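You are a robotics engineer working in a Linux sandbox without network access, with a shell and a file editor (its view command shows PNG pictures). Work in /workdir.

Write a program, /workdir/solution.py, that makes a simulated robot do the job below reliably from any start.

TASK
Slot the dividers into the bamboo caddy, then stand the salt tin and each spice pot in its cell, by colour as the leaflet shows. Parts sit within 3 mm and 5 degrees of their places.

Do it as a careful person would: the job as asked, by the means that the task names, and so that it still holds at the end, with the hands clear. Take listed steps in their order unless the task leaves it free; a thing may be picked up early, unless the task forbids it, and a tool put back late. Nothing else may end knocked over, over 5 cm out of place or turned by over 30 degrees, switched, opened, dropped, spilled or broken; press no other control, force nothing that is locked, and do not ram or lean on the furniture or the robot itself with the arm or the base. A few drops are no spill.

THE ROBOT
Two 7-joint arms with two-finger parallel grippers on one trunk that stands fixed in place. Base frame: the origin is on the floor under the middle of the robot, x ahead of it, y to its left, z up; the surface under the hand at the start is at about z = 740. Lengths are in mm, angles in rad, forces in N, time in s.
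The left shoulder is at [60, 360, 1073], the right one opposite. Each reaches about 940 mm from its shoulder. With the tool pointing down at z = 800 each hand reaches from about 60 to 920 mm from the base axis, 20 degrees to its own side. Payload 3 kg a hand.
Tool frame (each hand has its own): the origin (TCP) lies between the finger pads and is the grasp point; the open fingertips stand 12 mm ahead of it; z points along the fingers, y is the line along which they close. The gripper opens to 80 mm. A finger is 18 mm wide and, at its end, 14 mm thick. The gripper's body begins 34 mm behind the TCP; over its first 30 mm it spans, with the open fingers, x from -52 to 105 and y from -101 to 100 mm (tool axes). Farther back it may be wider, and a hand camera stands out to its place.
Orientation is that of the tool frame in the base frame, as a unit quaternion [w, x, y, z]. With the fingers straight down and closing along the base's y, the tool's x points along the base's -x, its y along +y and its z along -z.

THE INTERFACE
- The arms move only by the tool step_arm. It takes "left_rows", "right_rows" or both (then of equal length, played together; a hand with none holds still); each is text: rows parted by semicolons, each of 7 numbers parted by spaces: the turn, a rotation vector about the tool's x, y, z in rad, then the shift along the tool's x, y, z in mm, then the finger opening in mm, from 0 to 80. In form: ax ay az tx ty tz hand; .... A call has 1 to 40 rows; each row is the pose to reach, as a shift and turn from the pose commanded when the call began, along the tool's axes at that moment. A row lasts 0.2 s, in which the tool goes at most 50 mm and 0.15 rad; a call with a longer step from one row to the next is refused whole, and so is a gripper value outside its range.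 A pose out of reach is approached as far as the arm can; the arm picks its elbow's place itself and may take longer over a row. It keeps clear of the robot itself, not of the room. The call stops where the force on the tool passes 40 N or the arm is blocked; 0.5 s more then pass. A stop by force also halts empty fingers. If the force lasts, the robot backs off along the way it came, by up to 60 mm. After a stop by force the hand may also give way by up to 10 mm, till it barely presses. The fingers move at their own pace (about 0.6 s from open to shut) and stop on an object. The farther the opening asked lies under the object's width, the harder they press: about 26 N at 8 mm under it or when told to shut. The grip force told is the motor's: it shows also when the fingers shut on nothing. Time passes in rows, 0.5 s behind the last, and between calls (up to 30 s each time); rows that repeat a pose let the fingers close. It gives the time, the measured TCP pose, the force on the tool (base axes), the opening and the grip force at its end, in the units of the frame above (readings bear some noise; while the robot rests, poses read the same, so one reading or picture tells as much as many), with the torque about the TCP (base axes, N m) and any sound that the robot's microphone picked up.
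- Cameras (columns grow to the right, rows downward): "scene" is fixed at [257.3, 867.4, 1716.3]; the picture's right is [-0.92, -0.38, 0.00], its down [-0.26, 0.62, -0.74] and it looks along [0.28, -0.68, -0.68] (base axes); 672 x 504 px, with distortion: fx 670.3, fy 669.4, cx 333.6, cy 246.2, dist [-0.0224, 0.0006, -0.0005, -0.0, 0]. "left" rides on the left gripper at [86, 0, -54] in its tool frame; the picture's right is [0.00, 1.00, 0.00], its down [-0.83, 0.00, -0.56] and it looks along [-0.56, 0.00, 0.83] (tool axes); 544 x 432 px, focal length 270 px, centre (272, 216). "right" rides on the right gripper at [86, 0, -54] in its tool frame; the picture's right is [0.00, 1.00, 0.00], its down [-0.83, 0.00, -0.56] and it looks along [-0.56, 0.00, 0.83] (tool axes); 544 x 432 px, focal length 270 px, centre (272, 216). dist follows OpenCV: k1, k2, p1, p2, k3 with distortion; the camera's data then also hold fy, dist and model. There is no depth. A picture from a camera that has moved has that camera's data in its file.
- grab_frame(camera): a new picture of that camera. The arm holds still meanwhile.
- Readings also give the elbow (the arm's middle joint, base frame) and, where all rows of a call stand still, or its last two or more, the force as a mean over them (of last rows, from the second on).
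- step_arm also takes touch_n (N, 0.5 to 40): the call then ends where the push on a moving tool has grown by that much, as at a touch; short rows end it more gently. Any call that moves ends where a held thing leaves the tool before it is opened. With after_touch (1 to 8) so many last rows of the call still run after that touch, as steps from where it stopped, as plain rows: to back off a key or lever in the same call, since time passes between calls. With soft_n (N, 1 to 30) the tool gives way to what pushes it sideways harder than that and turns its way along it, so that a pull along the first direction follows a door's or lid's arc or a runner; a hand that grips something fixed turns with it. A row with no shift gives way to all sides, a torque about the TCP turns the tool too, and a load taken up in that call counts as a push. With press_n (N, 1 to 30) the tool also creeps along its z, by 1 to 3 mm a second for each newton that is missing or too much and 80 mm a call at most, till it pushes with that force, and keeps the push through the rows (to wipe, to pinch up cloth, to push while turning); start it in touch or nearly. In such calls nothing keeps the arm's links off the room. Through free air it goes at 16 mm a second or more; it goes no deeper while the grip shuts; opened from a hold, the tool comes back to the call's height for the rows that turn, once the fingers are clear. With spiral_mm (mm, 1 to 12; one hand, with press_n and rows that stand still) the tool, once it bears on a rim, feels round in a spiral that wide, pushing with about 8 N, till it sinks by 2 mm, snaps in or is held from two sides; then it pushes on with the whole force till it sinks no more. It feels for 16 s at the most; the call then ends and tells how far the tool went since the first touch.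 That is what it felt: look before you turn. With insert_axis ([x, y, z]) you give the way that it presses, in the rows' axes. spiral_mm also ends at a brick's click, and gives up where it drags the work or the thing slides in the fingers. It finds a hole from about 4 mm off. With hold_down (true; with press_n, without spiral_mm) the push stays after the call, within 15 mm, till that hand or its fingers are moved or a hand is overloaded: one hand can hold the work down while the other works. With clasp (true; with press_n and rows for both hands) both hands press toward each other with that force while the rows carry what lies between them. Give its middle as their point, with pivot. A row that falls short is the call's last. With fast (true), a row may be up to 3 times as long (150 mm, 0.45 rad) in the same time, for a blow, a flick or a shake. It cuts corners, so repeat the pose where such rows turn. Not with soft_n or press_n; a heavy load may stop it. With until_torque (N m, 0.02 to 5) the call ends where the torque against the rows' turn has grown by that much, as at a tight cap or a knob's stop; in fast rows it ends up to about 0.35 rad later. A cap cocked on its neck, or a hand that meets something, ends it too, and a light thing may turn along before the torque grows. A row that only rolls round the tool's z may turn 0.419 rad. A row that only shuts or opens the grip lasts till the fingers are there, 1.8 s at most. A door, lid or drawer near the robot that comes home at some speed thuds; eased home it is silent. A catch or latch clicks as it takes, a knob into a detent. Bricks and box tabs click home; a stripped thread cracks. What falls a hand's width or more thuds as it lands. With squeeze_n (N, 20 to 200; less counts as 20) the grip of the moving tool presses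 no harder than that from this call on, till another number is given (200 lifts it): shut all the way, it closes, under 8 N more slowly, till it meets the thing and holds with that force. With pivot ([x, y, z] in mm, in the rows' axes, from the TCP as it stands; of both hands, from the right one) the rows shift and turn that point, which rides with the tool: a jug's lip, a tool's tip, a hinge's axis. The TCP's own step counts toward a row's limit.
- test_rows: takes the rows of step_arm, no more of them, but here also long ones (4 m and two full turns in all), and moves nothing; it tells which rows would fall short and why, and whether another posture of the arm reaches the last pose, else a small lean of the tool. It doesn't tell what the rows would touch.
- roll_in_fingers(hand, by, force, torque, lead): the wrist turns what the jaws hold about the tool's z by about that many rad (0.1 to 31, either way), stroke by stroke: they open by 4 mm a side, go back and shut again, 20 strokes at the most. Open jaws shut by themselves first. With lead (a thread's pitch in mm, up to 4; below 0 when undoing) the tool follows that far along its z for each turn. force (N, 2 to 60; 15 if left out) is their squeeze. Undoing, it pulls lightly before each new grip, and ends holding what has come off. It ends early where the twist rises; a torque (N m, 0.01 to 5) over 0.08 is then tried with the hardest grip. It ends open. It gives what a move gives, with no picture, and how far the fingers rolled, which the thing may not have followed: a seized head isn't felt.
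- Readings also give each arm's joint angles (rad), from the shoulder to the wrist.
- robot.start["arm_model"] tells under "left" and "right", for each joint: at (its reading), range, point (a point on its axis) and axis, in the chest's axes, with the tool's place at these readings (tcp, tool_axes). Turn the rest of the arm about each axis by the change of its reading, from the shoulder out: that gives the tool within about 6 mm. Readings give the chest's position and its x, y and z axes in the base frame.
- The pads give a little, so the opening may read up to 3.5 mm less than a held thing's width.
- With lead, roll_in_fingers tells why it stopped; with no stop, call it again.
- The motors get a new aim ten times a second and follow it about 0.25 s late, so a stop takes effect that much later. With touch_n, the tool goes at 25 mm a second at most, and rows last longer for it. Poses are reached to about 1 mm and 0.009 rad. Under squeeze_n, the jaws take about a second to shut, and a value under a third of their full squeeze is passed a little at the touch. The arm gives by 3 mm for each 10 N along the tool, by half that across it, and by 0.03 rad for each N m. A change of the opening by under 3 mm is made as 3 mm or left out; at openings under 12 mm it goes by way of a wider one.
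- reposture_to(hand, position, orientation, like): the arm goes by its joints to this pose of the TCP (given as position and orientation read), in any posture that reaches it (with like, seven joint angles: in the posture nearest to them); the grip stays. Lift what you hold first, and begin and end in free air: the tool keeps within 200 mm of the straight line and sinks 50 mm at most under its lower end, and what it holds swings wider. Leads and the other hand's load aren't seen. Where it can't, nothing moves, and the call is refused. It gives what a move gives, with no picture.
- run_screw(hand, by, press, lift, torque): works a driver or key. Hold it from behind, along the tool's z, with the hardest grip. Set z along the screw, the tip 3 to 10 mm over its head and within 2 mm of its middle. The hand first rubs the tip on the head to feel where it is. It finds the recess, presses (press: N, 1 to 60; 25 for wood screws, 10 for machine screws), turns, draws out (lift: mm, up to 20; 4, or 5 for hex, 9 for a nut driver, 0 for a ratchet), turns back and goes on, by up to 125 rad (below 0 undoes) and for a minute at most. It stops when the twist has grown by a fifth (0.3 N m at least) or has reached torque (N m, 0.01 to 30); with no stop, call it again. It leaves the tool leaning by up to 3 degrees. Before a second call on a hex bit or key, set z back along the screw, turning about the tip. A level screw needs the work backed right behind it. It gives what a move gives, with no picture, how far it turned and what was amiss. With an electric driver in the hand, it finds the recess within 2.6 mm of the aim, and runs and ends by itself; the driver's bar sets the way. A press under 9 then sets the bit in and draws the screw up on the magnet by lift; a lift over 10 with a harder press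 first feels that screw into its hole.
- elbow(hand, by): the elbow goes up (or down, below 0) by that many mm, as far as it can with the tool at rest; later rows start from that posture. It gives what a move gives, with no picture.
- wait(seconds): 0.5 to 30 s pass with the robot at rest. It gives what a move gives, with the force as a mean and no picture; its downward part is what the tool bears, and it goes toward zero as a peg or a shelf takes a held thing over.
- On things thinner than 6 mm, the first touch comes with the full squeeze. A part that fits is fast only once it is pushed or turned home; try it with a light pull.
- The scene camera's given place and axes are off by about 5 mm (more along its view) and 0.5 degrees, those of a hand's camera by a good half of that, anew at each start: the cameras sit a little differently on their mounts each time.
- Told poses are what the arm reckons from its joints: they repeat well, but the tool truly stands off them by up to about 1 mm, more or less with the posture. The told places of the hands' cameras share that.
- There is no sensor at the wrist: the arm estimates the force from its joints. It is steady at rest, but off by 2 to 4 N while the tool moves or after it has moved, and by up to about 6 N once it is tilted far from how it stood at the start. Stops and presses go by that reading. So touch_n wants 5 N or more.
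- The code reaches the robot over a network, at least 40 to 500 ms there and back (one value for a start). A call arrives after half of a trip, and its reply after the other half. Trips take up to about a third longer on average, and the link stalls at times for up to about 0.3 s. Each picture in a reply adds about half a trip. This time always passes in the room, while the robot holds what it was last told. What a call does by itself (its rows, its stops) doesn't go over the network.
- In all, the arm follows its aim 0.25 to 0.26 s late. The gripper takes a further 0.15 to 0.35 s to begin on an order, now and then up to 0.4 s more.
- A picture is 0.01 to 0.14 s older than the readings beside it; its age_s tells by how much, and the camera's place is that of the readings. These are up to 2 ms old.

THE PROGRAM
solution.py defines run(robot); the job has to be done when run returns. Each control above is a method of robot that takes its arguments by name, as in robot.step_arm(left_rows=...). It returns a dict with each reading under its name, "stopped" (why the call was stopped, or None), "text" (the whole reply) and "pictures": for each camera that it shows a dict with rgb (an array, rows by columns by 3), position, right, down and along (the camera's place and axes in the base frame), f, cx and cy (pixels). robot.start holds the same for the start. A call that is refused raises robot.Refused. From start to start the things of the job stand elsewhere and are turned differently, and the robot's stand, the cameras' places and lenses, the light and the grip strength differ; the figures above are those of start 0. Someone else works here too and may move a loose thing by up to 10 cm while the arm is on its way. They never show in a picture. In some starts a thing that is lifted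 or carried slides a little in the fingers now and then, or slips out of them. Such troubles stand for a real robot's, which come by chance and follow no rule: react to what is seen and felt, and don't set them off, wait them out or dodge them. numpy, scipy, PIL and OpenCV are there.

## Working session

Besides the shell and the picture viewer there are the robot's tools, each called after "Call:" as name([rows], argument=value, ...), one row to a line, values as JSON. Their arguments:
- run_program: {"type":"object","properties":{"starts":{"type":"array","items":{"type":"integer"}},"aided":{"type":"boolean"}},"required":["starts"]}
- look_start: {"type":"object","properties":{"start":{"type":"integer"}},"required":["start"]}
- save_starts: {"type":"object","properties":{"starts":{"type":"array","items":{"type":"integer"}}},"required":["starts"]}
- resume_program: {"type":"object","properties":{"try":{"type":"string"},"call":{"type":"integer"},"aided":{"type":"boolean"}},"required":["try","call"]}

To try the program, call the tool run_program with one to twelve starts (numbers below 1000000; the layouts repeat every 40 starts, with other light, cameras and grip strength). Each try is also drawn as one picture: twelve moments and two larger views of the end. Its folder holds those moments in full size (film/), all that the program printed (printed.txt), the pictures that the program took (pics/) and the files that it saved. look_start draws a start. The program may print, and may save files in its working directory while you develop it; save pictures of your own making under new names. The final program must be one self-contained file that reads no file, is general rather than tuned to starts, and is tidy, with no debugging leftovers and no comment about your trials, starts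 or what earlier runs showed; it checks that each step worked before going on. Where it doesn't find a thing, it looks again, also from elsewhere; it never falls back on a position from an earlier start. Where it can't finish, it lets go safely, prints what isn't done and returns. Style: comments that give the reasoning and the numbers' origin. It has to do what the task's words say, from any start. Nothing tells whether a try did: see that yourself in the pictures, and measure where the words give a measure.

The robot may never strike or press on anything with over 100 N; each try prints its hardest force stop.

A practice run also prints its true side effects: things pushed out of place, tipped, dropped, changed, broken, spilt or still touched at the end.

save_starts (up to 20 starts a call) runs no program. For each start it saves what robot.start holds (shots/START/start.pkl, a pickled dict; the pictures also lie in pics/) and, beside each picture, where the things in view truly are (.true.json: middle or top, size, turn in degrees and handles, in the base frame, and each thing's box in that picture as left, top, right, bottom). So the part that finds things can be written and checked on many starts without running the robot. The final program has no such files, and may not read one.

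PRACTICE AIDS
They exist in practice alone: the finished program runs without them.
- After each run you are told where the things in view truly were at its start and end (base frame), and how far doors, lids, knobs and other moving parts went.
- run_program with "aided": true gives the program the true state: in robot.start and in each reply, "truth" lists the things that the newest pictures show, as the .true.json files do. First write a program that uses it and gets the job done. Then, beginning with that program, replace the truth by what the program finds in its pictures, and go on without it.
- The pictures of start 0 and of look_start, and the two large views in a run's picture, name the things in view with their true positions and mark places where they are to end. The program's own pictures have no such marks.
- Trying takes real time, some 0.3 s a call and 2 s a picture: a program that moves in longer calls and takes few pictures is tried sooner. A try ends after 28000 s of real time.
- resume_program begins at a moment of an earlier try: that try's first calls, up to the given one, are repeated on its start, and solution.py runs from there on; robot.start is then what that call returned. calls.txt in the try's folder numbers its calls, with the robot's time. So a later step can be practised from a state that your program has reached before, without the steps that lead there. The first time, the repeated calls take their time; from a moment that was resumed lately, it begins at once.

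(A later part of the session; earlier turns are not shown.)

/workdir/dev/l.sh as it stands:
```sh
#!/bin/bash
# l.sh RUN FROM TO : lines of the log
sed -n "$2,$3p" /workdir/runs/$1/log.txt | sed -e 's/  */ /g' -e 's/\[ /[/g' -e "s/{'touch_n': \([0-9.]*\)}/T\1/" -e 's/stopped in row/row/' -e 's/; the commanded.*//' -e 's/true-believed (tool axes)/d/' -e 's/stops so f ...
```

```bash
cd /workdir && wc -l runs/020_start30/log.txt && W=200 dev/l.sh 020_start30 1 150
```

```text
240 runs/020_start30/log.txt
SURVEY
OVERVIEW left
 #1 t1.7 l n5 last[0 0.002 0 -125 -68.2 -39 80] [600.0, 240.0, 1070.0] w 80.2 F [-0.2, 0.0, -0.8] q[0.1 0.0 0.1 2.0 -0.0 1.1 0.2] 
 #2 PIC 0 left 
 #3 t4.3 l n7 last[0 0 0 200 0 0 80] [399.8, 240.0, 1069.8] w 80.2 F [-0.2, -0.6, 0.8] q[0.2 -0.6 0.2 2.6 0.1 1.1 0.3] 
 #4 PIC 1 left 
OVERVIEW right
 #5 t6.1 r n3 last[0 0 0.004 48.4 -23.1 -27.3 80] [599.5, -240.2, 1070.0] w 80.2 F [-0.8, 0.8, -1.1] q[0.1 0.0 0.1 2.1 -0.0 1.1 0.2] 
 #6 PIC 2 right 
 #7 t8.8 r n7 last[0 0 0 200 0 0 80] [399.1, -239.8, 1069.7] w 80.2 F [-0.3, 0.9, 0.0] q[0.2 -0.6 0.1 2.6 0.1 1.1 0.3] 
 #8 PIC 3 right 
 search caddy bamboo pics[0, 1, 2, 3] 3.4s L0.57 S0.46 n834 lean 0 at [797.01 106.3 739.82] 65
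PRINT Trying again: the caddy has not been found.
RECOVER
 #9 t12.0 l n2 last[0 0 0 0 0 0 80] [400.1, 239.9, 1069.6] w 80.2 F [-0.1, -1.3, 0.0] q[0.2 -0.6 0.2 2.6 0.1 1.1 0.3] 
SURVEY
OVERVIEW left
 #10 t14.1 l n7 last[0 0 0 -200 0 0 80] [600.2, 240.1, 1069.9] w 80.2 F [-0.9, -0.2, -0.5] q[0.1 0.0 0.1 2.1 -0.0 1.1 0.2] 
 #11 PIC 4 left 
 #12 t16.7 l n7 last[0 0 0 200 0 0 80] [399.4, 240.3, 1070.0] w 80.2 F [0.1, 0.5, -0.2] q[0.2 -0.6 0.2 2.6 0.1 1.1 0.3] 
 #13 PIC 5 left 
OVERVIEW right
 #14 t19.3 r n7 last[0 0 0 -200 0 0 80] [600.5, -240.1, 1070.1] w 80.2 F [0.0, 0.8, -1.0] q[0.1 0.0 0.1 2.0 -0.0 1.1 0.2] 
 #15 PIC 6 right 
 #16 t21.9 r n7 last[0 0 0 200 0 0 80] [399.9, -239.3, 1069.6] w 80.2 F [0.2, 0.3, -1.6] q[0.2 -0.6 0.1 2.6 0.1 1.1 0.3] 
 #17 PIC 7 right 
 search caddy bamboo pics[4, 5, 6, 7] 3.7s L0.59 S0.62 n1119 lean 0 at [792.72 106.75 739.16] 68
 search tin None pics[4, 5, 6, 7] 13.6s L0.40 S0.54 n384 lean 0 at [581.98 49.94 739.68] 38
 search pot black pics[4, 5, 6, 7] 0.7s L0.63 S0.74 n260 lean 0 at [739.68 -133.73 739.61] -1
 search pot blue pics[4, 5, 6, 7] 0.5s L0.91 S0.74 n228 lean 0 at [608.07 -111.44 739.68] -13
 search pot red pics[4, 5, 6, 7] 0.5s L0.83 S0.78 n152 lean 0 at [575.44 -228.93 739.64] 3
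 search pot yellow pics[4, 5, 6, 7] 0.9s L0.56 S0.78 n192 lean 0 at [847.77 -94.53 739.44] 12
 search pot green pics[4, 5, 6, 7] 1.1s L0.79 S0.81 n228 lean 0 at [819.09 -219.3 739.63] 1
 search pot orange pics[4, 5, 6, 7] 0.4s L0.87 S0.69 n183 lean 0 at [501.24 -47.94 739.86] -4
 search leaflet None pics[4, 5, 6, 7] 3.8s L0.56 S0.89 n242 lean 0 at [917.24 111.5 740.08] -91
 search long walnut pics[4, 5, 6, 7] 13.9s L0.81 S0.77 n581 lean 0 at [764.44 420.28 748.07] 166
 search cross walnut pics[4, 5, 6, 7] 4.0s L0.82 S0.79 n338 lean 0 at [687.65 344.48 748.05] 166
 search cross walnut pics[4, 5, 6, 7] 2.5s L0.78 S0.80 n344 lean 0 at [699.51 389.29 748.09] 166
 search short walnut pics[4, 5, 6, 7] 3.1s L0.80 S0.69 n267 lean 0 at [828.3 333.01 748.23] -14
CALIBRATE right
 #18 t38.9 l n6 last[0 0 0 50 190 10 80] [349.6, 429.7, 1059.9] w 80.2 F [0.7, -0.3, 0.4] q[-0.1 -0.8 -0.2 2.8 -0.1 1.2 -0.1] 
 #19 t42.3 r n13 last[-0.231 -0.263 0.302 -322 320 116 80] [721.9, 79.5, 953.3] w 80.2 F [0.5, 0.4, -0.2] q[0.5 0.7 0.2 1.4 -0.2 0.7 1.0] 
 #20 PIC 8 right 
 #21 t46.3 r n14 last[-0 0 -1.31 -13.8 -18.7 0 80] [730.0, 57.3, 952.6] w 80.2 F [-1.2, 1.0, -0.4] q[0.2 0.8 0.4 1.4 -0.4 0.7 -0.2] 
 #22 PIC 9 right 
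 #23 t50.5 r n15 last[-0 -0 -1.31 -13.8 -18.7 0 80] [752.1, 58.3, 959.1] w 80.2 F [-1.3, 2.1, -1.3] q[0.1 0.9 0.6 1.3 -0.6 0.8 -1.5] 
 #24 PIC 10 right 
 fit caddy wood pics[8, 9, 10] S0.95 n1515 moved [1.58 -0.49 -0.01] [-0.02 -0.09 0.13] err [-0.22 1.08 -0.85] dyaw 0.7 seat [-0.5 -2.67 -2.65 -0.33 0.04 -0.08]
CALIBRATE left
 #25 t56.5 r n22 last[-0.244 0.366 2.28 101 557 -300 80] [349.5, -429.5, 1059.3] w 80.2 F [-1.9, 2.3, -1.4] q[-0.4 -0.8 0.2 2.8 0.1 1.2 -0.3] 
 #26 t60.4 l n15 last[-0 0 -0.542 -426 -332 92.6 80] [775.9, 97.8, 967.4] w 80.2 F [-2.4, -0.1, 0.3] q[0.3 0.8 0.1 1.1 -0.1 1.2 0.9] 
 #27 PIC 11 left 
 #28 t64.0 l n12 last[0 0 1.31 -16 19.5 0 80] [779.4, 122.6, 966.9] w 80.2 F [-0.1, -0.5, 0.1] q[0.1 0.8 0.3 1.1 -0.2 1.2 -0.3] 
 #29 PIC 12 left 
 #30 t67.8 l n13 last[-0.166 -0.087 1.3 12.7 6.1 2.02 80] [774.5, 136.5, 965.6] w 80.2 F [-0.3, -2.1, -0.4] q[-0.1 0.7 0.5 1.5 -0.4 0.9 -1.6] 
 #31 PIC 13 left 
 fit caddy wood pics[11, 12, 13] S0.92 n1430 moved [-0.82 -1. 0.16] [-0. -0.03 -0.25] err [0.39 -0.07 -0.69] dyaw 0.4 seat [0.45 -3.26 9.25 0.23 0.06 -0.04]
 fit leaflet None pics[4, 5, 6, 7] S0.98 n266 moved [-0.87 2.62 0.08] [0.01 -0. 0.32] err [-23.79 0.47 1.87] dyaw 0.2 
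 fit caddy wood pics[4, 5, 6, 7] S0.91 n1673 moved [-0.22 -1.17 -0.21] [-0.01 -0. 0.15] err [-0.6 0.58 -0.9 ] dyaw 0.6 
 fit tin None pics[4, 5, 6, 7] S0.68 n470 moved [1.1 0.79 0.07] [-0.01 0.01 -0.19] err [-0.61 0.22 -0.24] dyaw -0.4 
 fit pot black pics[4, 5, 6, 7] S0.85 n294 moved [1.02 0.66 -0.22] [-0.03 -0.03 0. ] err [-1.34 -0.06 -0.6 ] dyaw 69.4 
 fit pot None pics[4, 5, 6, 7] S0.85 n294 moved [1.02 0.66 -0.22] [-0.03 -0.03 0. ] err [-1.34 -0.06 -0.6 ] dyaw 69.4 
 fit pot blue pics[4, 5, 6, 7] S0.91 n279 moved [-0.06 0.8 -0.26] [0. -0.04 -0. ] err [-0.87 -0.64 -0.59] dyaw -75.0 
 fit pot red pics[4, 5, 6, 7] S0.83 n157 moved [-1.19 -0.55 -0.23] [0.01 -0.01 -0. ] err [-0.74 0.46 -0.6 ] dyaw -58.1 
 fit pot None pics[4, 5, 6, 7] S0.84 n158 moved [-1.21 -0.49 -0.23] [0.01 -0.01 -0. ] err [-0.77 0.51 -0.59] dyaw -58.1 
 fit pot yellow pics[4, 5, 6, 7] S0.91 n226 moved [2.28 0.61 -0.2 ] [-0.01 -0.01 0. ] err [-2.14 1.54 -0.76] dyaw -76.1 
 fit pot green pics[4, 5, 6, 7] S0.95 n263 moved [1.88 0.23 -0.09] [-0.01 -0.04 0. ] err [-2.08 0.98 -0.46] dyaw -25.1 
 fit pot orange pics[4, 5, 6, 7] S0.87 n229 moved [-0.53 0.99 -0.27] [-0.03 -0.04 -0. ] err [-1.26 0.1 -0.4 ] dyaw -82.9 
 fit leaflet None pics[4, 5, 6, 7] S0.98 n267 moved [0.04 -0.12 0.1 ] [0.01 -0.01 -0.01] err [-23.94 0.43 1.99] dyaw 0.2 
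 fit long walnut pics[4, 5, 6, 7] S0.83 n659 moved [7.98 6.13 -0.34] [-0.13 -0.06 0.06] err [0.2 -0.75 -0.28] dyaw -0.2 
 fit long None pics[4, 5, 6, 7] S0.40 n316 moved [4.09 1.62 0.27] [0.01 0.03 -0.21] err [5.06 2.71 0.33] dyaw -0.5 
 fit cross walnut pics[4, 5, 6, 7] S0.86 n368 moved [1.97 3.6 -0.15] [-0.05 -0.02 0.45] err [0.84 -0.54 -0.11] dyaw 0.1 
 fit cross walnut pics[4, 5, 6, 7] S0.84 n360 moved [2.93 5.07 -0.06] [-0.05 -0.01 0.29] err [-0.59 -0.91 0.03] dyaw -0.1 
 fit cross None pics[4, 5, 6, 7] S0.84 n362 moved [3.07 5.1 -0.04] [-0.05 -0.01 0.24] err [-0.74 -0.9 0.05] dyaw -0.1 
 fit short walnut pics[4, 5, 6, 7] S0.74 n286 moved [-8.56 -4.71 -0.1 ] [0.01 0.02 0.83] err [-0.15 -1.48 0.13] dyaw 0.7 
 fit short None pics[4, 5, 6, 7] S0.51 n212 moved [1.26 0.43 -0.17] [-0.02 0. -0.63] err [10.63 1.13 0.07] dyaw -0.8 
PICK long divider left 
GRASP long divider left 
 #32 t75.2 l n17 last[0.147 0.139 -1.82 237 -152 73.5 30] [770.1, 412.9, 873.6] w 29.6 F [-0.1, -1.5, -1.1] q[-0.2 0.7 0.2 1.5 -0.1 0.9 -0.2] 
 #33 PIC 14 left 
 fit long walnut pics[14] S0.98 n186 moved [-0.35 -0.9 -0.15] [0.02 -0.01 -0.12] err [0.77 0.04 -0.43] dyaw -0.3 
 #34 t76.8 l n2 last[0 0 0.002 -0.359 0.877 0.002 30] [770.1, 412.5, 873.8] w 29.6 F [-0.4, -1.4, -0.6] q[-0.2 0.7 0.2 1.5 -0.1 0.9 -0.2] 
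 #35 t81.6 l n20 last[0 -0 0 -0.082 -0.242 96.2 30] T7.0 [770.3, 413.0, 777.8] w 29.6 F [0.0, -0.5, 1.4] q[-0.2 0.9 0.1 1.5 -0.1 0.8 -0.2] 
 #36 PIC 15 left 
 fit long walnut pics[15] S0.98 n102 moved [0. -0.38 -0. ] [0. 0. 0.01] err [0.86 0.4 -0.43] dyaw -0.3 
 #37 t83.6 l n2 last[0 -0 0 0 0 0 0] [770.2, 413.3, 777.9] w 6.1 F [-0.1, -0.1, 2.7] q[-0.2 0.9 0.1 1.5 -0.1 0.8 -0.2] 
 #38 t86.2 l n9 last[0 -0 0 0.097 0.288 -115 0] [770.0, 413.6, 892.2] w 6.1 F [0.8, -0.7, -0.6] q[-0.2 0.7 0.1 1.5 -0.1 0.9 -0.3] 
PUT left
 #39 t90.0 l n15 last[0.003 -0.005 1.71 -95.8 -305 -0.954 0] [787.2, 94.0, 892.6] w 6.1 F [-0.1, -0.5, -0.7] q[0.1 1.0 0.5 1.1 -0.4 1.2 -1.4] 
 #40 PIC 16 left held long divider: d [0.35 -0.37 -0.37] tilt 0
 fit caddy wood pics[16] S0.97 n329 moved [0.24 0.96 0.12] [-0.01 0.02 -0.16] err [0.2 -0.02 -0.78] dyaw 0.4 
SLOT left 
POST_WATCHER left 
 #41 t95.4 r n19 last[0.189 -0.77 0.456 -258 634 158 80] [609.0, 204.3, 900.9] w 80.2 F [-1.4, 1.5, -1.1] q[-1.6 -1.3 2.1 1.2 0.3 0.9 1.4] 
 #42 test_rows left hand would fall short: row 4, 5, 6, 7 (row 4: the arm would meet the other arm; short by 9.0 mm and 0.0 rad; no clear posture reaches the last pose from here)
 #43 t97.0 r n2 last[-0 -0 0 28.2 0 -28.2 80] [587.5, 215.7, 901.5] w 80.2 F [0.0, 1.4, -0.5] q[-1.6 -1.3 2.1 1.2 0.2 0.9 1.4] right hand out of reac=row 1 (row 1: the arm would meet the other arm; sh
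PRINT Trying again: the right arm did not arrive: it fell short.
RECOVER
 #44 t98.1 l n2 last[0 -0 0 0 -0 0 0] [787.4, 94.2, 892.3] w 6.1 F [-0.7, 0.1, -0.5] q[0.1 1.0 0.5 1.1 -0.4 1.2 -1.5] 
 #45 PIC 17 left held long divider: d [0.21 -0.52 -0.64] tilt 0
 fit caddy wood pics[17] S0.96 n328 moved [0.08 0.03 0.02] [0.01 0.03 -0.01] err [0.19 -0.11 -0.76] dyaw 0.4 
PUT left
 #46 t103.8 r n21 last[-0.191 0.773 -0.458 -176 -682 -47.8 80] [350.6, -430.7, 1059.0] w 80.2 F [0.2, 1.2, -1.2] q[-0.4 -0.8 0.1 2.8 0.1 1.2 -0.3] 
 #47 t105.0 l n2 last[0 0 0.003 -0.248 0.927 0.045 0] [788.5, 93.3, 892.0] w 6.1 F [-0.1, -0.5, 0.7] q[0.1 1.0 0.5 1.0 -0.4 1.2 -1.5] 
 #48 PIC 18 left held long divider: d [0.27 -0.13 0.26] tilt 0
 fit caddy wood pics[18] S0.97 n329 moved [0.12 0.01 0.08] [-0. 0.02 0.01] err [0.16 -0.15 -0.7 ] dyaw 0.4 
SLOT left 
POST_WATCHER left 
 #49 t110.3 r n19 last[0.189 -0.77 0.456 -258 634 158 80] [607.2, 204.0, 901.1] w 80.2 F [-0.7, 0.1, -0.4] q[-1.6 -1.2 2.1 1.2 0.2 0.9 1.4] 
 #50 test_rows left hand would fall short: row 4, 5, 6, 7 (row 4: the arm would meet the other arm; short by 9.0 mm and 0.0 rad; no clear posture reaches the last pose from here)
 #51 t111.9 r n2 last[-0 -0 0 28.2 -0 -28.2 80] [589.1, 213.6, 901.0] w 80.2 F [0.7, -0.3, -0.8] q[-1.6 -1.2 2.1 1.2 0.2 0.9 1.5] right hand out of reac=row 1 (row 1: the arm would meet the other arm;
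PRINT Trying again: the right arm did not arrive: it fell short.
RECOVER
 #52 t113.1 l n2 last[-0 -0 0 0 0 0 0] [788.7, 93.3, 892.8] w 6.1 F [-1.0, 0.6, -1.1] q[0.1 1.0 0.5 1.0 -0.4 1.2 -1.5] 
 #53 PIC 19 left held long divider: d [0.2 -0.53 -0.24] tilt 0
 fit caddy wood pics[19] S0.97 n329 moved [0.04 -0.06 -0.03] [-0.01 0. 0.01] err [0.09 -0.17 -0.73] dyaw 0.4 
PUT left
 #54 t118.8 r n21 last[-0.184 0.771 -0.458 -175 -680 -54 80] [351.5, -429.3, 1062.4] w 80.2 F [-0.1, 0.9, -0.7] q[-0.3 -0.8 0.1 2.8 0.1 1.2 -0.3] 
 #55 t119.9 l n2 last[0 0 -0 -0.138 0.014 0.059 0] [788.5, 93.4, 892.9] w 6.1 F [0.5, -0.5, 0.4] q[0.1 1.0 0.5 1.0 -0.4 1.2 -1.5] 
 #56 PIC 20 left held long divider: d [0.15 -0.4 -0.24] tilt 0
 fit caddy wood pics[20] S0.97 n328 moved [0.05 -0.05 0.08] [-0. 0.01 -0. ] err [0.09 -0.17 -0.62] dyaw 0.4 
SLOT left 
POST_WATCHER left 
 #57 t125.3 r n19 last[0.191 -0.772 0.457 -258 633 162 80] [607.6, 203.4, 898.8] w 80.2 F [-1.1, -0.2, -0.9] q[-1.6 -1.2 2.2 1.2 0.1 0.9 1.5] 
 #58 test_rows left hand would fall short: row 4, 5, 6, 7 (row 4: the arm would meet the other arm; short by 7.0 mm and 0.0 rad; no clear posture reaches the last pose from here)
 #59 t127.5 r n4 last[-0.005 -0.004 0.007 26.2 1.05 -30 80] [588.4, 215.2, 901.3] w 80.2 F [1.3, 1.3, -1.7] q[-1.6 -1.2 2.2 1.2 0.1 0.9 1.5] right hand out of reac=row 3 (row 3: the arm would meet the
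PRINT Trying again: the right arm did not arrive: it fell short.
RECOVER
 #60 t128.7 l n2 last[-0 -0 -0 0 0 0 0] [788.6, 93.4, 892.8] w 6.1 F [0.2, -1.3, -1.8] q[0.1 1.0 0.5 1.0 -0.4 1.2 -1.5] 
 #61 PIC 21 left held long divider: d [0.94 -0.84 -0.24] tilt 0
 fit caddy wood pics[21] S0.98 n332 moved [-0.09 0.03 -0.06] [0. 0. 0.] err [0.15 -0.1 -0.68] dyaw 0.4 
PUT left
 #62 t134.6 r n21 last[-0.184 0.773 -0.452 -173 -682 -54.3 80] [346.5, -428.6, 1062.4] w 80.2 F [0.7, 0.3, -0.2] q[-0.5 -0.8 0.2 2.8 0.2 1.2 -0.4] 
 #63 t135.8 l n2 last[0 0 0 -0.053 -0.05 0.025 0] [788.6, 93.2, 892.6] w 6.1 F [0.0, -0.3, -0.7] q[0.1 1.0 0.5 1.0 -0.4 1.2 -1.5] 
 #64 PIC 22 left held long divider: d [0.33 -0.48 -0.44] tilt 0
 fit caddy wood pics[22] S0.96 n325 moved [-0.01 0.01 -0.1 ] [-0. 0. -0.] err [0.11 -0.17 -0.72] dyaw 0.4 
SLOT left 
POST_WATCHER left 
 #65 t141.2 r n19 last[0.18 -0.773 0.448 -256 636 157 80] [606.3, 204.8, 902.7] w 80.2 F [-0.7, -0.1, 0.1] q[-1.6 -1.3 2.0 1.2 0.4 0.9 1.4] 
 #66 test_rows left hand would fall short: row 4, 5, 6, 7 (row 4: the arm would meet the other arm; short by 9.0 mm and 0.0 rad; no clear posture reaches the last pose from here)
 #67 t142.7 r n2 last[-0 -0 -0 28.2 -0 -28.2 80] [590.4, 212.7, 902.7] w 80.2 F [-0.6, 2.8, -0.7] q[-1.5 -1.3 2.0 1.2 0.4 0.9 1.4] right hand out of reac=row 1 (row 1: the arm would meet the other arm
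PRINT Trying again: the right arm did not arrive: it fell short.
RECOVER
 #68 t143.9 l n2 last[-0 0 -0 0 0 -0 0] [788.7, 92.8, 892.6] w 6.1 F [-1.3, -1.5, -0.2] q[0.1 1.0 0.5 1.0 -0.4 1.2 -1.5] 
 #69 PIC 23 left held long divider: d [0.39 -0.6 -0.44] tilt 0
 fit caddy wood pics[23] S0.96 n325 moved [-0.07 -0.03 -0.04] [-0. 0.01 0. ] err [0.11 -0.1 -0.76] dyaw 0.4 
PUT left
 #70 t149.2 r n19 last[-0.186 0.77 -0.451 -169 -681 -54.3 80] [348.0, -428.9, 1058.9] w 80.2 F [0.1, 1.5, -1.7] q[-0.4 -0.8 0.2 2.8 0.2 1.2 -0.4] 
 #71 t150.3 l n2 last[0 0 0 0.006 0.013 0.004 0] [788.7, 92.9, 892.6] w 6.1 F [-1.3, -0.6, -0.5] q[0.1 1.0 0.5 1.0 -0.4 1.2 -1.5] 
 #72 PIC 24 left held long divider: d [0.43 -0.51 -0.44] tilt 0
```

```bash
cd /workdir && ls runs/020_start30 runs/020_start30/film
```

```text
runs/020_start30:
calls.txt
film
film.png
log.txt
pics
printed.txt
shots.pkl
solution.py

runs/020_start30/film:
00_0s.png
01_12s.png
02_46s.png
03_64s.png
04_82s.png
05_104s.png
06_119s.png
07_143s.png
08_159s.png
09_181s.png
10_222s.png
11_242s.png
```

```bash
cd /workdir && W=260 dev/l.sh 020_start30 185 240; grep -m1 -n "#43 " runs/020_start30/log.txt | cut -c1-700
```

```text
 #90 test_rows left hand would fall short: row 4, 5, 6, 7 (row 4: the arm would meet the other arm; short by 9.0 mm and 0.0 rad; no clear posture reaches the last pose from here)
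 #91 t187.7 r n2 last[-0 0 -0 28.2 -0 -28.2 80] [589.2, 214.4, 902.2] w 80.2 F [0.9, 1.4, 0.3] q[-1.6 -1.2 2.1 1.2 0.2 0.9 1.5] right hand out of reac=row 1 (row 1: the arm would meet the other arm; short by 17.0 mm and 0.0 rad)
PRINT Trying again: the right arm did not arrive: it fell short.
RECOVER
 #92 t188.9 l n2 last[0 0 0 0 0 0 0] [788.6, 92.9, 892.5] w 6.1 F [0.5, 0.6, 1.2] q[0.1 1.0 0.4 1.0 -0.4 1.2 -1.5] 
 #93 PIC 29 left held long divider: d [0.44 -0.73 -0.44] tilt 0
 fit caddy wood pics[29] S0.96 n326 moved [0.07 0.06 0. ] [-0. -0. -0.] err [0.17 -0.19 -0.67] dyaw 0.4 
PUT left
 #94 t194.8 r n19 last[-0.191 0.762 -0.458 -172 -682 -49.4 80] [349.9, -430.5, 1059.8] w 80.2 F [-1.3, 3.2, -1.1] q[-0.3 -0.8 0.1 2.8 0.1 1.1 -0.3] 
 #95 t195.9 l n2 last[-0 -0 0 0.029 -0.028 -0.009 0] [788.4, 93.2, 892.5] w 6.1 F [0.6, -0.7, -0.4] q[0.1 1.0 0.4 1.0 -0.4 1.2 -1.5] 
 #96 PIC 30 left held long divider: d [0.25 -0.44 -0.53] tilt 0
 fit caddy wood pics[30] S0.96 n325 moved [0.07 0.05 -0.07] [0. 0. 0.] err [0.16 -0.19 -0.74] dyaw 0.4 
SLOT left 
POST_WATCHER left 
 #97 t201.5 r n19 last[0.189 -0.77 0.456 -258 634 158 80] [608.0, 204.1, 902.3] w 80.2 F [-0.2, 0.2, -0.7] q[-1.6 -1.2 2.2 1.2 0.1 0.9 1.5] 
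 #98 test_rows left hand would fall short: row 4, 5, 6, 7 (row 4: the arm would meet the other arm; short by 9.0 mm and 0.0 rad; no clear posture reaches the last pose from here)
 #99 t203.7 r n2 last[-0 -0 0 28.2 0 -28.2 80] [589.7, 213.9, 901.4] w 80.2 F [-0.3, 0.4, 0.4] q[-1.6 -1.2 2.2 1.2 0.1 0.9 1.5] right hand out of reac=row 1 (row 1: the arm would meet the other arm; short by 19.0 mm and 0.0 rad)
PRINT Trying again: the right arm did not arrive: it fell short.
CLEAR_UP
SET_DOWN left 
 #100 t208.3 l n31 last[-0.001 0.001 -1.97 -92.5 -344 0.145 0] [442.5, 117.7, 1087.7] w 33.4 F [13.8, -2.7, 0.6] q[-0.1 -0.4 0.6 2.4 0.3 1.0 -0.5] STOP row 19 (left hand): the arm was blocked (hand on something outside)
PRINT Trying again: the left arm did not arrive: row 19 (left hand): the arm was blocked (hand on something outside)
RECOVER
 #101 t209.5 l n2 last[-0 0 -0 0 -0 0 0] [443.7, 117.2, 1087.0] w 33.4 F [16.9, -4.3, -0.9] q[-0.1 -0.4 0.6 2.4 0.3 1.0 -0.5] the right wrist leant = hardest press of base,=48 N 
LOOK_AGAIN 
 #102 t215.4 r n35 last[-0.191 0.773 -0.456 -172 -682 -50.6 80] [218.0, -243.0, 1072.5] w 80.2 F [1.6, 2.1, -0.4] q[-1.6 1.6 2.7 3.0 -0.7 1.8 1.5] right hand out of reac=row 22 (row 22: the arm would meet the robot's body; short by 6.0 mm and 0.0 rad) the righ
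PRINT Trying again: the right arm did not arrive: it fell short.
RECOVER
 #103 t216.4 r n1 last[0 -0 0 2.86 -0.043 12.2 80] [218.1, -242.8, 1072.6] w 80.2 F [1.5, 1.7, -0.6] q[-1.6 1.6 2.7 3.0 -0.7 1.8 1.5] right hand out of reac=row 1 (row 1: the arm would meet the robot's body; short by 13.0 mm and 0.0 rad) hardest press of base,
 #104 reposture_to t: 221.6 | left_position: [440.0, 117.2, 1086.2] | left_orientation: [0.021, 0.386, 0.922, 0.001] | left_contact_force: [-1.1, 0.1, -0.3] | left_ft_torque: [0.3, -0.06, 0.25] | left_grip_width: 8.0 | left_grasp_force: 26.1 | left_joint angle
 #105 t223.8 l n2 last[-0 0 -0 0 -0 0 80] [440.1, 117.2, 1086.1] w 79.8 F [-1.0, 0.1, -0.3] q[-0.1 -0.4 0.6 2.4 0.3 1.1 -0.4] heard=thud hardest press of base,=48 N 
LOOK_AGAIN 
 #106 t225.9 r n7 last[0.004 -0.002 0.639 192 -90 -0.475 80] [349.2, -430.0, 1060.4] w 80.2 F [-0.7, 1.4, -0.9] q[-0.2 -0.8 -0.1 2.8 -0.1 1.1 -0.2] hardest press of base,=48 N 
 #107 t227.9 l n6 last[0.007 0.042 -0.578 42.1 -25.2 78 80] [396.0, 128.8, 1006.7] w 79.8 F [0.1, -0.3, -0.8] q[-0.1 -0.5 0.7 2.6 0.4 0.9 0.1] hardest press of base,=48 N 
 #108 PIC 31 left 
 #109 t231.9 l n14 last[0 0 1.57 -50 48.6 0 80] [454.7, 165.5, 1006.4] w 79.8 F [-0.2, -0.6, -0.7] q[0.0 -0.3 0.4 2.5 0.1 0.9 -1.4] hardest press of base,=48 N 
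 #110 PIC 32 left 
 fit caddy wood pics[31, 32] S0.88 n570 moved [0.59 1.2 -0.12] [0.05 0.02 0.07] err [1.02 -1.2 -0.87] dyaw 0.5 
 fit tin None pics[31, 32] S0.75 n277 moved [0.47 -2.08 -0.11] [-0.07 -0.01 0.03] err [1. -1.1 -0.35] dyaw -0.4 
 fit pot black pics[31, 32] S0.82 n119 moved [1.65 -2.07 -0.24] [-0.05 -0. -0. ] err [0.29 -2.11 -0.84] dyaw 69.4 
 fit pot None pics[31, 32] S0.82 n119 moved [1.65 -2.08 -0.24] [-0.05 -0. -0. ] err [0.29 -2.11 -0.84] dyaw 69.4 
 fit pot blue pics[31, 32] S0.94 n75 moved [2.05 -1.73 -0.02] [-0. -0. 0.] err [0.74 -2.79 -0.6 ] dyaw -75.0 
 fit pot red pics[31, 32] S0.94 n120 moved [2.18 -3.13 -0.2 ] [-0.03 -0.02 0. ] err [1.55 -2.49 -0.79] dyaw -58.1 
 fit pot yellow pics[31, 32] S0.83 n80 moved [2.64 -3.13 -0.07] [-0.01 -0.02 0. ] err [1.07 -0.98 -0.82] dyaw -76.1 
 fit pot None pics[31, 32] S0.84 n81 moved [2.64 -3.13 -0.07] [-0.01 -0.02 0. ] err [1.07 -0.98 -0.82] dyaw -76.1 
 fit pot green pics[31, 32] S1.00 n47 moved [2.18 -2.66 -0.04] [-0. -0. -0.] err [0.14 -1.65 -0.5 ] dyaw -25.1 
 fit pot orange pics[31, 32] S0.92 n172 moved [1.51 -0.16 -0.28] [-0.04 -0.03 0. ] err [0.23 -0.13 -0.68] dyaw -82.9 
 fit leaflet None pics[31, 32] S1.00 n38 moved [1.95 2.03 -0. ] [0. -0. 0.06] err [203.06 2.53 111.99] dyaw 22.2 
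 fit cross walnut pics[31, 32] S0.86 n142 moved [-0.34 1.24 -0.03] [-0.02 0.01 -0.43] err [0.87 -1.83 -0.14] dyaw -0.3 
 fit cross walnut pics[31, 32] S0.78 n134 moved [-0.46 2.17 -0.04] [0. -0. -0.18] err [-0.82 -3.11 0. ] dyaw -0.3 
 fit cross None pics[31, 32] S0.82 n141 moved [-0.3 1.87 -0.09] [-0. -0.02 0.05] err [-0.9 -2.79 -0.04] dyaw -0.0 
 fit short walnut pics[31, 32] S0.00 n0 moved [0. 0. 0.] [0. -0. 0.] err [-0.15 -1.48 0.13] dyaw 0.7 
 fit short None pics[31, 32] S0.00 n0 moved [0. 0. 0.] [0. -0. 0.] err [-0.15 -1.48 0.13] dyaw 0.7 
 search long walnut pics[31, 32] 5.6s L0.90 S0.86 n622 lean 90 at [391.03 203.74 742.59] -67
 #111 t242.2 l n15 last[-0 0 -1.79 236 -159 -53.9 80] [350.5, 430.3, 1061.1] w 79.8 F [0.4, -0.8, 1.1] q[-0.5 -0.8 0.3 2.8 0.2 1.2 -0.4] hardest press of base,=48 N 
PRINT Not done. Not in the caddy: long divider, left cross divider, right cross divider, short divider, salt tin, black pot, blue pot, red pot, yellow pot, green pot, orange pot
96:  #43 t97.0 r n2 last[-0 -0 0 28.2 0 -28.2 80]  [587.5, 215.7, 901.5] w 80.2 F [0.0, 1.4, -0.5] q[-1.6 -1.3 2.1 1.2 0.2 0.9 1.4]  right hand out of reac=row 1 (row 1: the arm would meet the other arm; short by 15.0 mm and 0.0 rad)
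```

View /workdir/runs/020_start30/film.png

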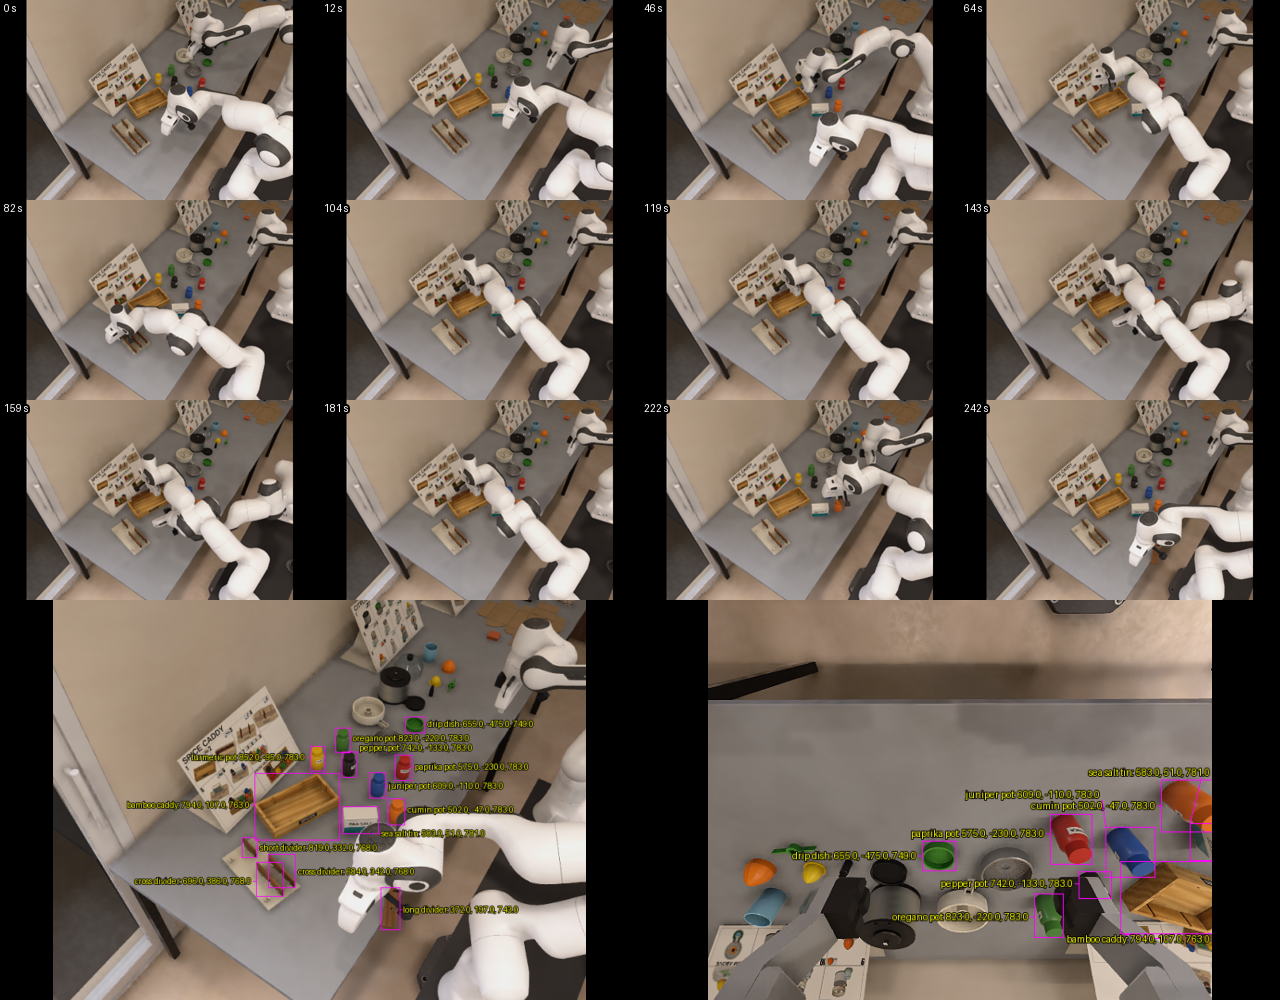

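```bash
cd /workdir && for s in 4 7 11; do echo "== $s"; n=$(grep -n -m1 "fell short" runs/020_start$s/log.txt | cut -d: -f1); W=300 dev/l.sh 020_start$s $((n-7)) $((n+12)) | grep -v " fit "; done
```

```text
== 4
 #244 t443.6 r n2 last[0 -0 0 -0.485 0.052 1.35 62] [609.5, -329.2, 819.9] w 62.1 F [-1.0, 1.1, 0.5] q[2.2 -0.8 -2.1 2.1 -1.0 0.8 -0.1] 
 #245 t445.8 r n2 last[0 0 0 0 0 -0 0] [609.4, -329.1, 820.1] w 37.3 F [-1.0, 1.5, 1.3] q[2.2 -0.8 -2.1 2.1 -1.0 0.8 -0.1] 
 #246 t448.5 r n10 last[0 0 0 0.068 -0.208 -125 0] [608.9, -328.7, 944.4] w 37.3 F [-0.4, 2.1, -0.9] q[1.9 -0.6 -1.8 2.2 -0.8 1.0 -0.2] 
PUT right
 #247 t451.4 r n12 last[-0.002 0.003 0.523 -321 248 -0.622 0] [650.2, 27.6, 944.1] w 37.3 F [-0.8, 1.9, -0.8] q[2.9 -1.4 -1.6 1.4 -1.4 1.6 0.8] right hand out of reac=row 10 (row 10: joint 1 at its end (1 is at the shoulder); short by 10.0 mm and 0.017 rad)
PRINT Trying again: the right arm did not arrive: it fell short.
RECOVER
 #248 t452.4 r n3 last[0 -0 0 0.647 0.344 -116 0] [649.9, 26.6, 958.4] w 37.3 F [0.4, -0.1, -1.6] q[2.9 -1.4 -1.6 1.4 -1.4 1.6 0.8] right hand out of reac=row 1 (row 1: joint 1 at its end (1 is at the shoulder); short by 25.0 mm and 0.0 rad)
PRINT Trying again: the right arm cannot unwind: it found no way there; nothing moved.
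RECOVER
 #250 t453.5 r n3 last[-0 0 -0 0.401 0.068 -102 0] [650.9, 25.7, 971.0] w 37.3 F [1.2, 0.8, -1.5] q[2.9 -1.4 -1.6 1.4 -1.4 1.6 0.8] right hand out of reac=row 1 (row 1: joint 1 at its end (1 is at the shoulder); short by 21.0 mm and 0.0 rad)
 #251 reposture_to t: 459.0 | left_position: [350.3, 431.1, 1059.0] | left_orientation: [0.002, 0.0, 1.0, 0.0] | left_contact_force: [0.3, 1.0, 0.2] | left_ft_torque: [0.01, 0.23, 0.04] | left_grip_width: 15.1 | left_grasp_force: 0.0 | left_joint angles: [2.218, 0.984, -2.527, 2.782, 0.525, 1.286, -
 #252 t460.2 r n2 last[-0 0 0 0 0 0 0] [599.9, 26.7, 1060.5] w 37.3 F [1.4, -0.1, -0.5] q[0.7 0.4 -0.0 1.6 0.0 1.2 0.0] 
 #253 PIC 78 right held paprika pot: d [0.25 1.23 -2.14] tilt 1
PUT right
== 7
 #275 t509.8 r n11 last[0 -0 0 0.023 0.012 52.7 62] T7.0 [603.2, -309.0, 820.9] w 61.9 F [0.7, -0.3, 2.5] q[2.4 -0.6 -2.4 2.2 -0.7 0.6 -0.3] 
 #276 PIC 90 right 
 #277 t512.3 r n2 last[0 -0 0 -0 0 -0 0] [603.3, -309.2, 821.0] w 37.0 F [0.9, 0.2, 2.3] q[2.4 -0.6 -2.4 2.2 -0.7 0.6 -0.3] 
 #278 t515.2 r n10 last[0 -0 0 -0.053 -0.029 -122 0] [603.4, -308.6, 943.0] w 37.0 F [1.4, -1.2, -0.1] q[2.2 -0.4 -2.1 2.2 -0.4 0.8 -0.5] 
PUT right
 #279 t518.2 r n12 last[-0.004 0.001 0.396 -338 220 0.022 0] [652.1, 26.8, 943.4] w 37.0 F [-1.0, 0.9, -0.4] q[2.9 -1.4 -1.6 1.4 -1.4 1.6 0.6] right hand out of reac=row 10 (row 10: joint 1 at its end (1 is at the shoulder); short by 28.0 mm and 0.017 rad)
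PRINT Trying again: the right arm did not arrive: it fell short.
RECOVER
 #280 t519.1 r n3 last[0 0 0 -0.225 -0.059 -117 0] [652.9, 25.7, 958.0] w 37.0 F [0.7, 0.7, 1.3] q[2.9 -1.3 -1.6 1.4 -1.3 1.6 0.6] right hand out of reac=row 1 (row 1: joint 1 at its end (1 is at the shoulder); short by 24.0 mm and 0.0 rad)
PRINT Trying again: the right arm cannot unwind: it found no way there; nothing moved.
RECOVER
 #282 t520.3 r n3 last[-0 0 -0 -0.197 -0.052 -102 0] [653.6, 23.9, 970.7] w 37.0 F [-0.5, 0.1, 1.0] q[2.9 -1.3 -1.6 1.4 -1.3 1.6 0.6] right hand out of reac=row 1 (row 1: joint 1 at its end (1 is at the shoulder); short by 21.0 mm and 0.0 rad)
 #283 reposture_to t: 525.6 | left_position: [349.9, 429.6, 1060.5] | left_orientation: [0.0, 0.0, 1.0, -0.001] | left_contact_force: [0.3, -0.5, 1.1] | left_ft_torque: [0.15, 0.04, 0.02] | left_grip_width: 46.8 | left_grasp_force: 0.1 | left_joint angles: [-0.049, -0.829, -0.176, 2.808, -0.14, 1.15
 #284 t526.7 r n2 last[0 0 -0 0 0 0 0] [599.6, 25.8, 1060.3] w 36.7 F [1.4, 0.9, 1.2] q[0.7 0.4 -0.0 1.6 0.0 1.2 0.0] 
 #285 PIC 91 right held paprika pot: d [-0.53 -0.53 5.5 ] tilt 0
PUT right
 #286 t529.1 r n5 last[-0.012 0.009 0.127 -87.3 20.7 111 0] [661.8, 90.6, 948.8] w 36.5 F [0.2, 1.2, 0.7] q[0.7 0.8 -0.0 1.2 0.0 1.2 0.2] 
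== 11
 #158 t303.1 r n13 last[-0 -0 -0 11.3 -0.078 64 73] T7.0 [585.4, -20.4, 809.9] w 72.9 F [0.3, 1.3, -3.3] q[2.8 -1.0 -2.1 1.9 -1.3 0.9 1.4] 
 #159 PIC 56 right 
 #160 t305.8 r n2 last[-0 -0 -0 0 0 0 0] [585.3, -20.7, 810.0] w 48.8 F [0.8, 1.6, -3.6] q[2.8 -1.0 -2.1 1.9 -1.3 0.9 1.4] 
 #161 t308.6 r n10 last[-0 -0 -0 -21 0.145 -120 0] [585.2, -21.2, 931.5] w 48.8 F [0.2, 1.7, -5.6] q[2.6 -0.9 -1.9 2.0 -1.1 1.0 1.3] 
PUT right
 #162 t311.9 r n13 last[-0.274 -0.008 -1.52 -197 -24.4 35 0] [769.2, -41.0, 931.1] w 48.8 F [1.4, 1.4, -4.5] q[2.9 -1.4 -1.6 1.1 -1.3 1.4 -0.6] right hand out of reac=row 12 (row 12: joint 1 at its end (1 is at the shoulder); short by 17.0 mm and 0.122 rad)
PRINT Trying again: the right arm did not arrive: it fell short.
RECOVER
 #163 t312.9 r n4 last[0 -0 -0 -23.4 0.345 -127 0] [769.9, -42.0, 949.2] w 48.8 F [-0.7, 1.0, -4.9] q[2.9 -1.4 -1.6 1.1 -1.3 1.4 -0.6] right hand out of reac=row 1 (row 1: joint 1 at its end (1 is at the shoulder); short by 15.0 mm and 0.0 rad)
 #164 reposture_to t: 318.0 | left_position: [349.6, 429.0, 1060.5] | left_orientation: [-0.003, -0.001, 1.0, 0.0] | left_contact_force: [1.3, 2.8, -1.2] | left_ft_torque: [-0.07, 0.16, -0.02] | left_grip_width: 14.8 | left_grasp_force: 0.0 | left_joint angles: [-0.061, -0.826, -0.161, 2.806, -0.129
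 #165 t319.2 r n2 last[0 0 -0 -0 0 0 0] [599.9, -41.4, 1060.3] w 48.8 F [2.3, 1.6, -5.6] q[0.6 0.2 -0.1 1.8 0.0 1.1 0.1] 
 #166 PIC 57 right held sea salt tin: d [-0.65 -0.86 1.25] tilt 10
```

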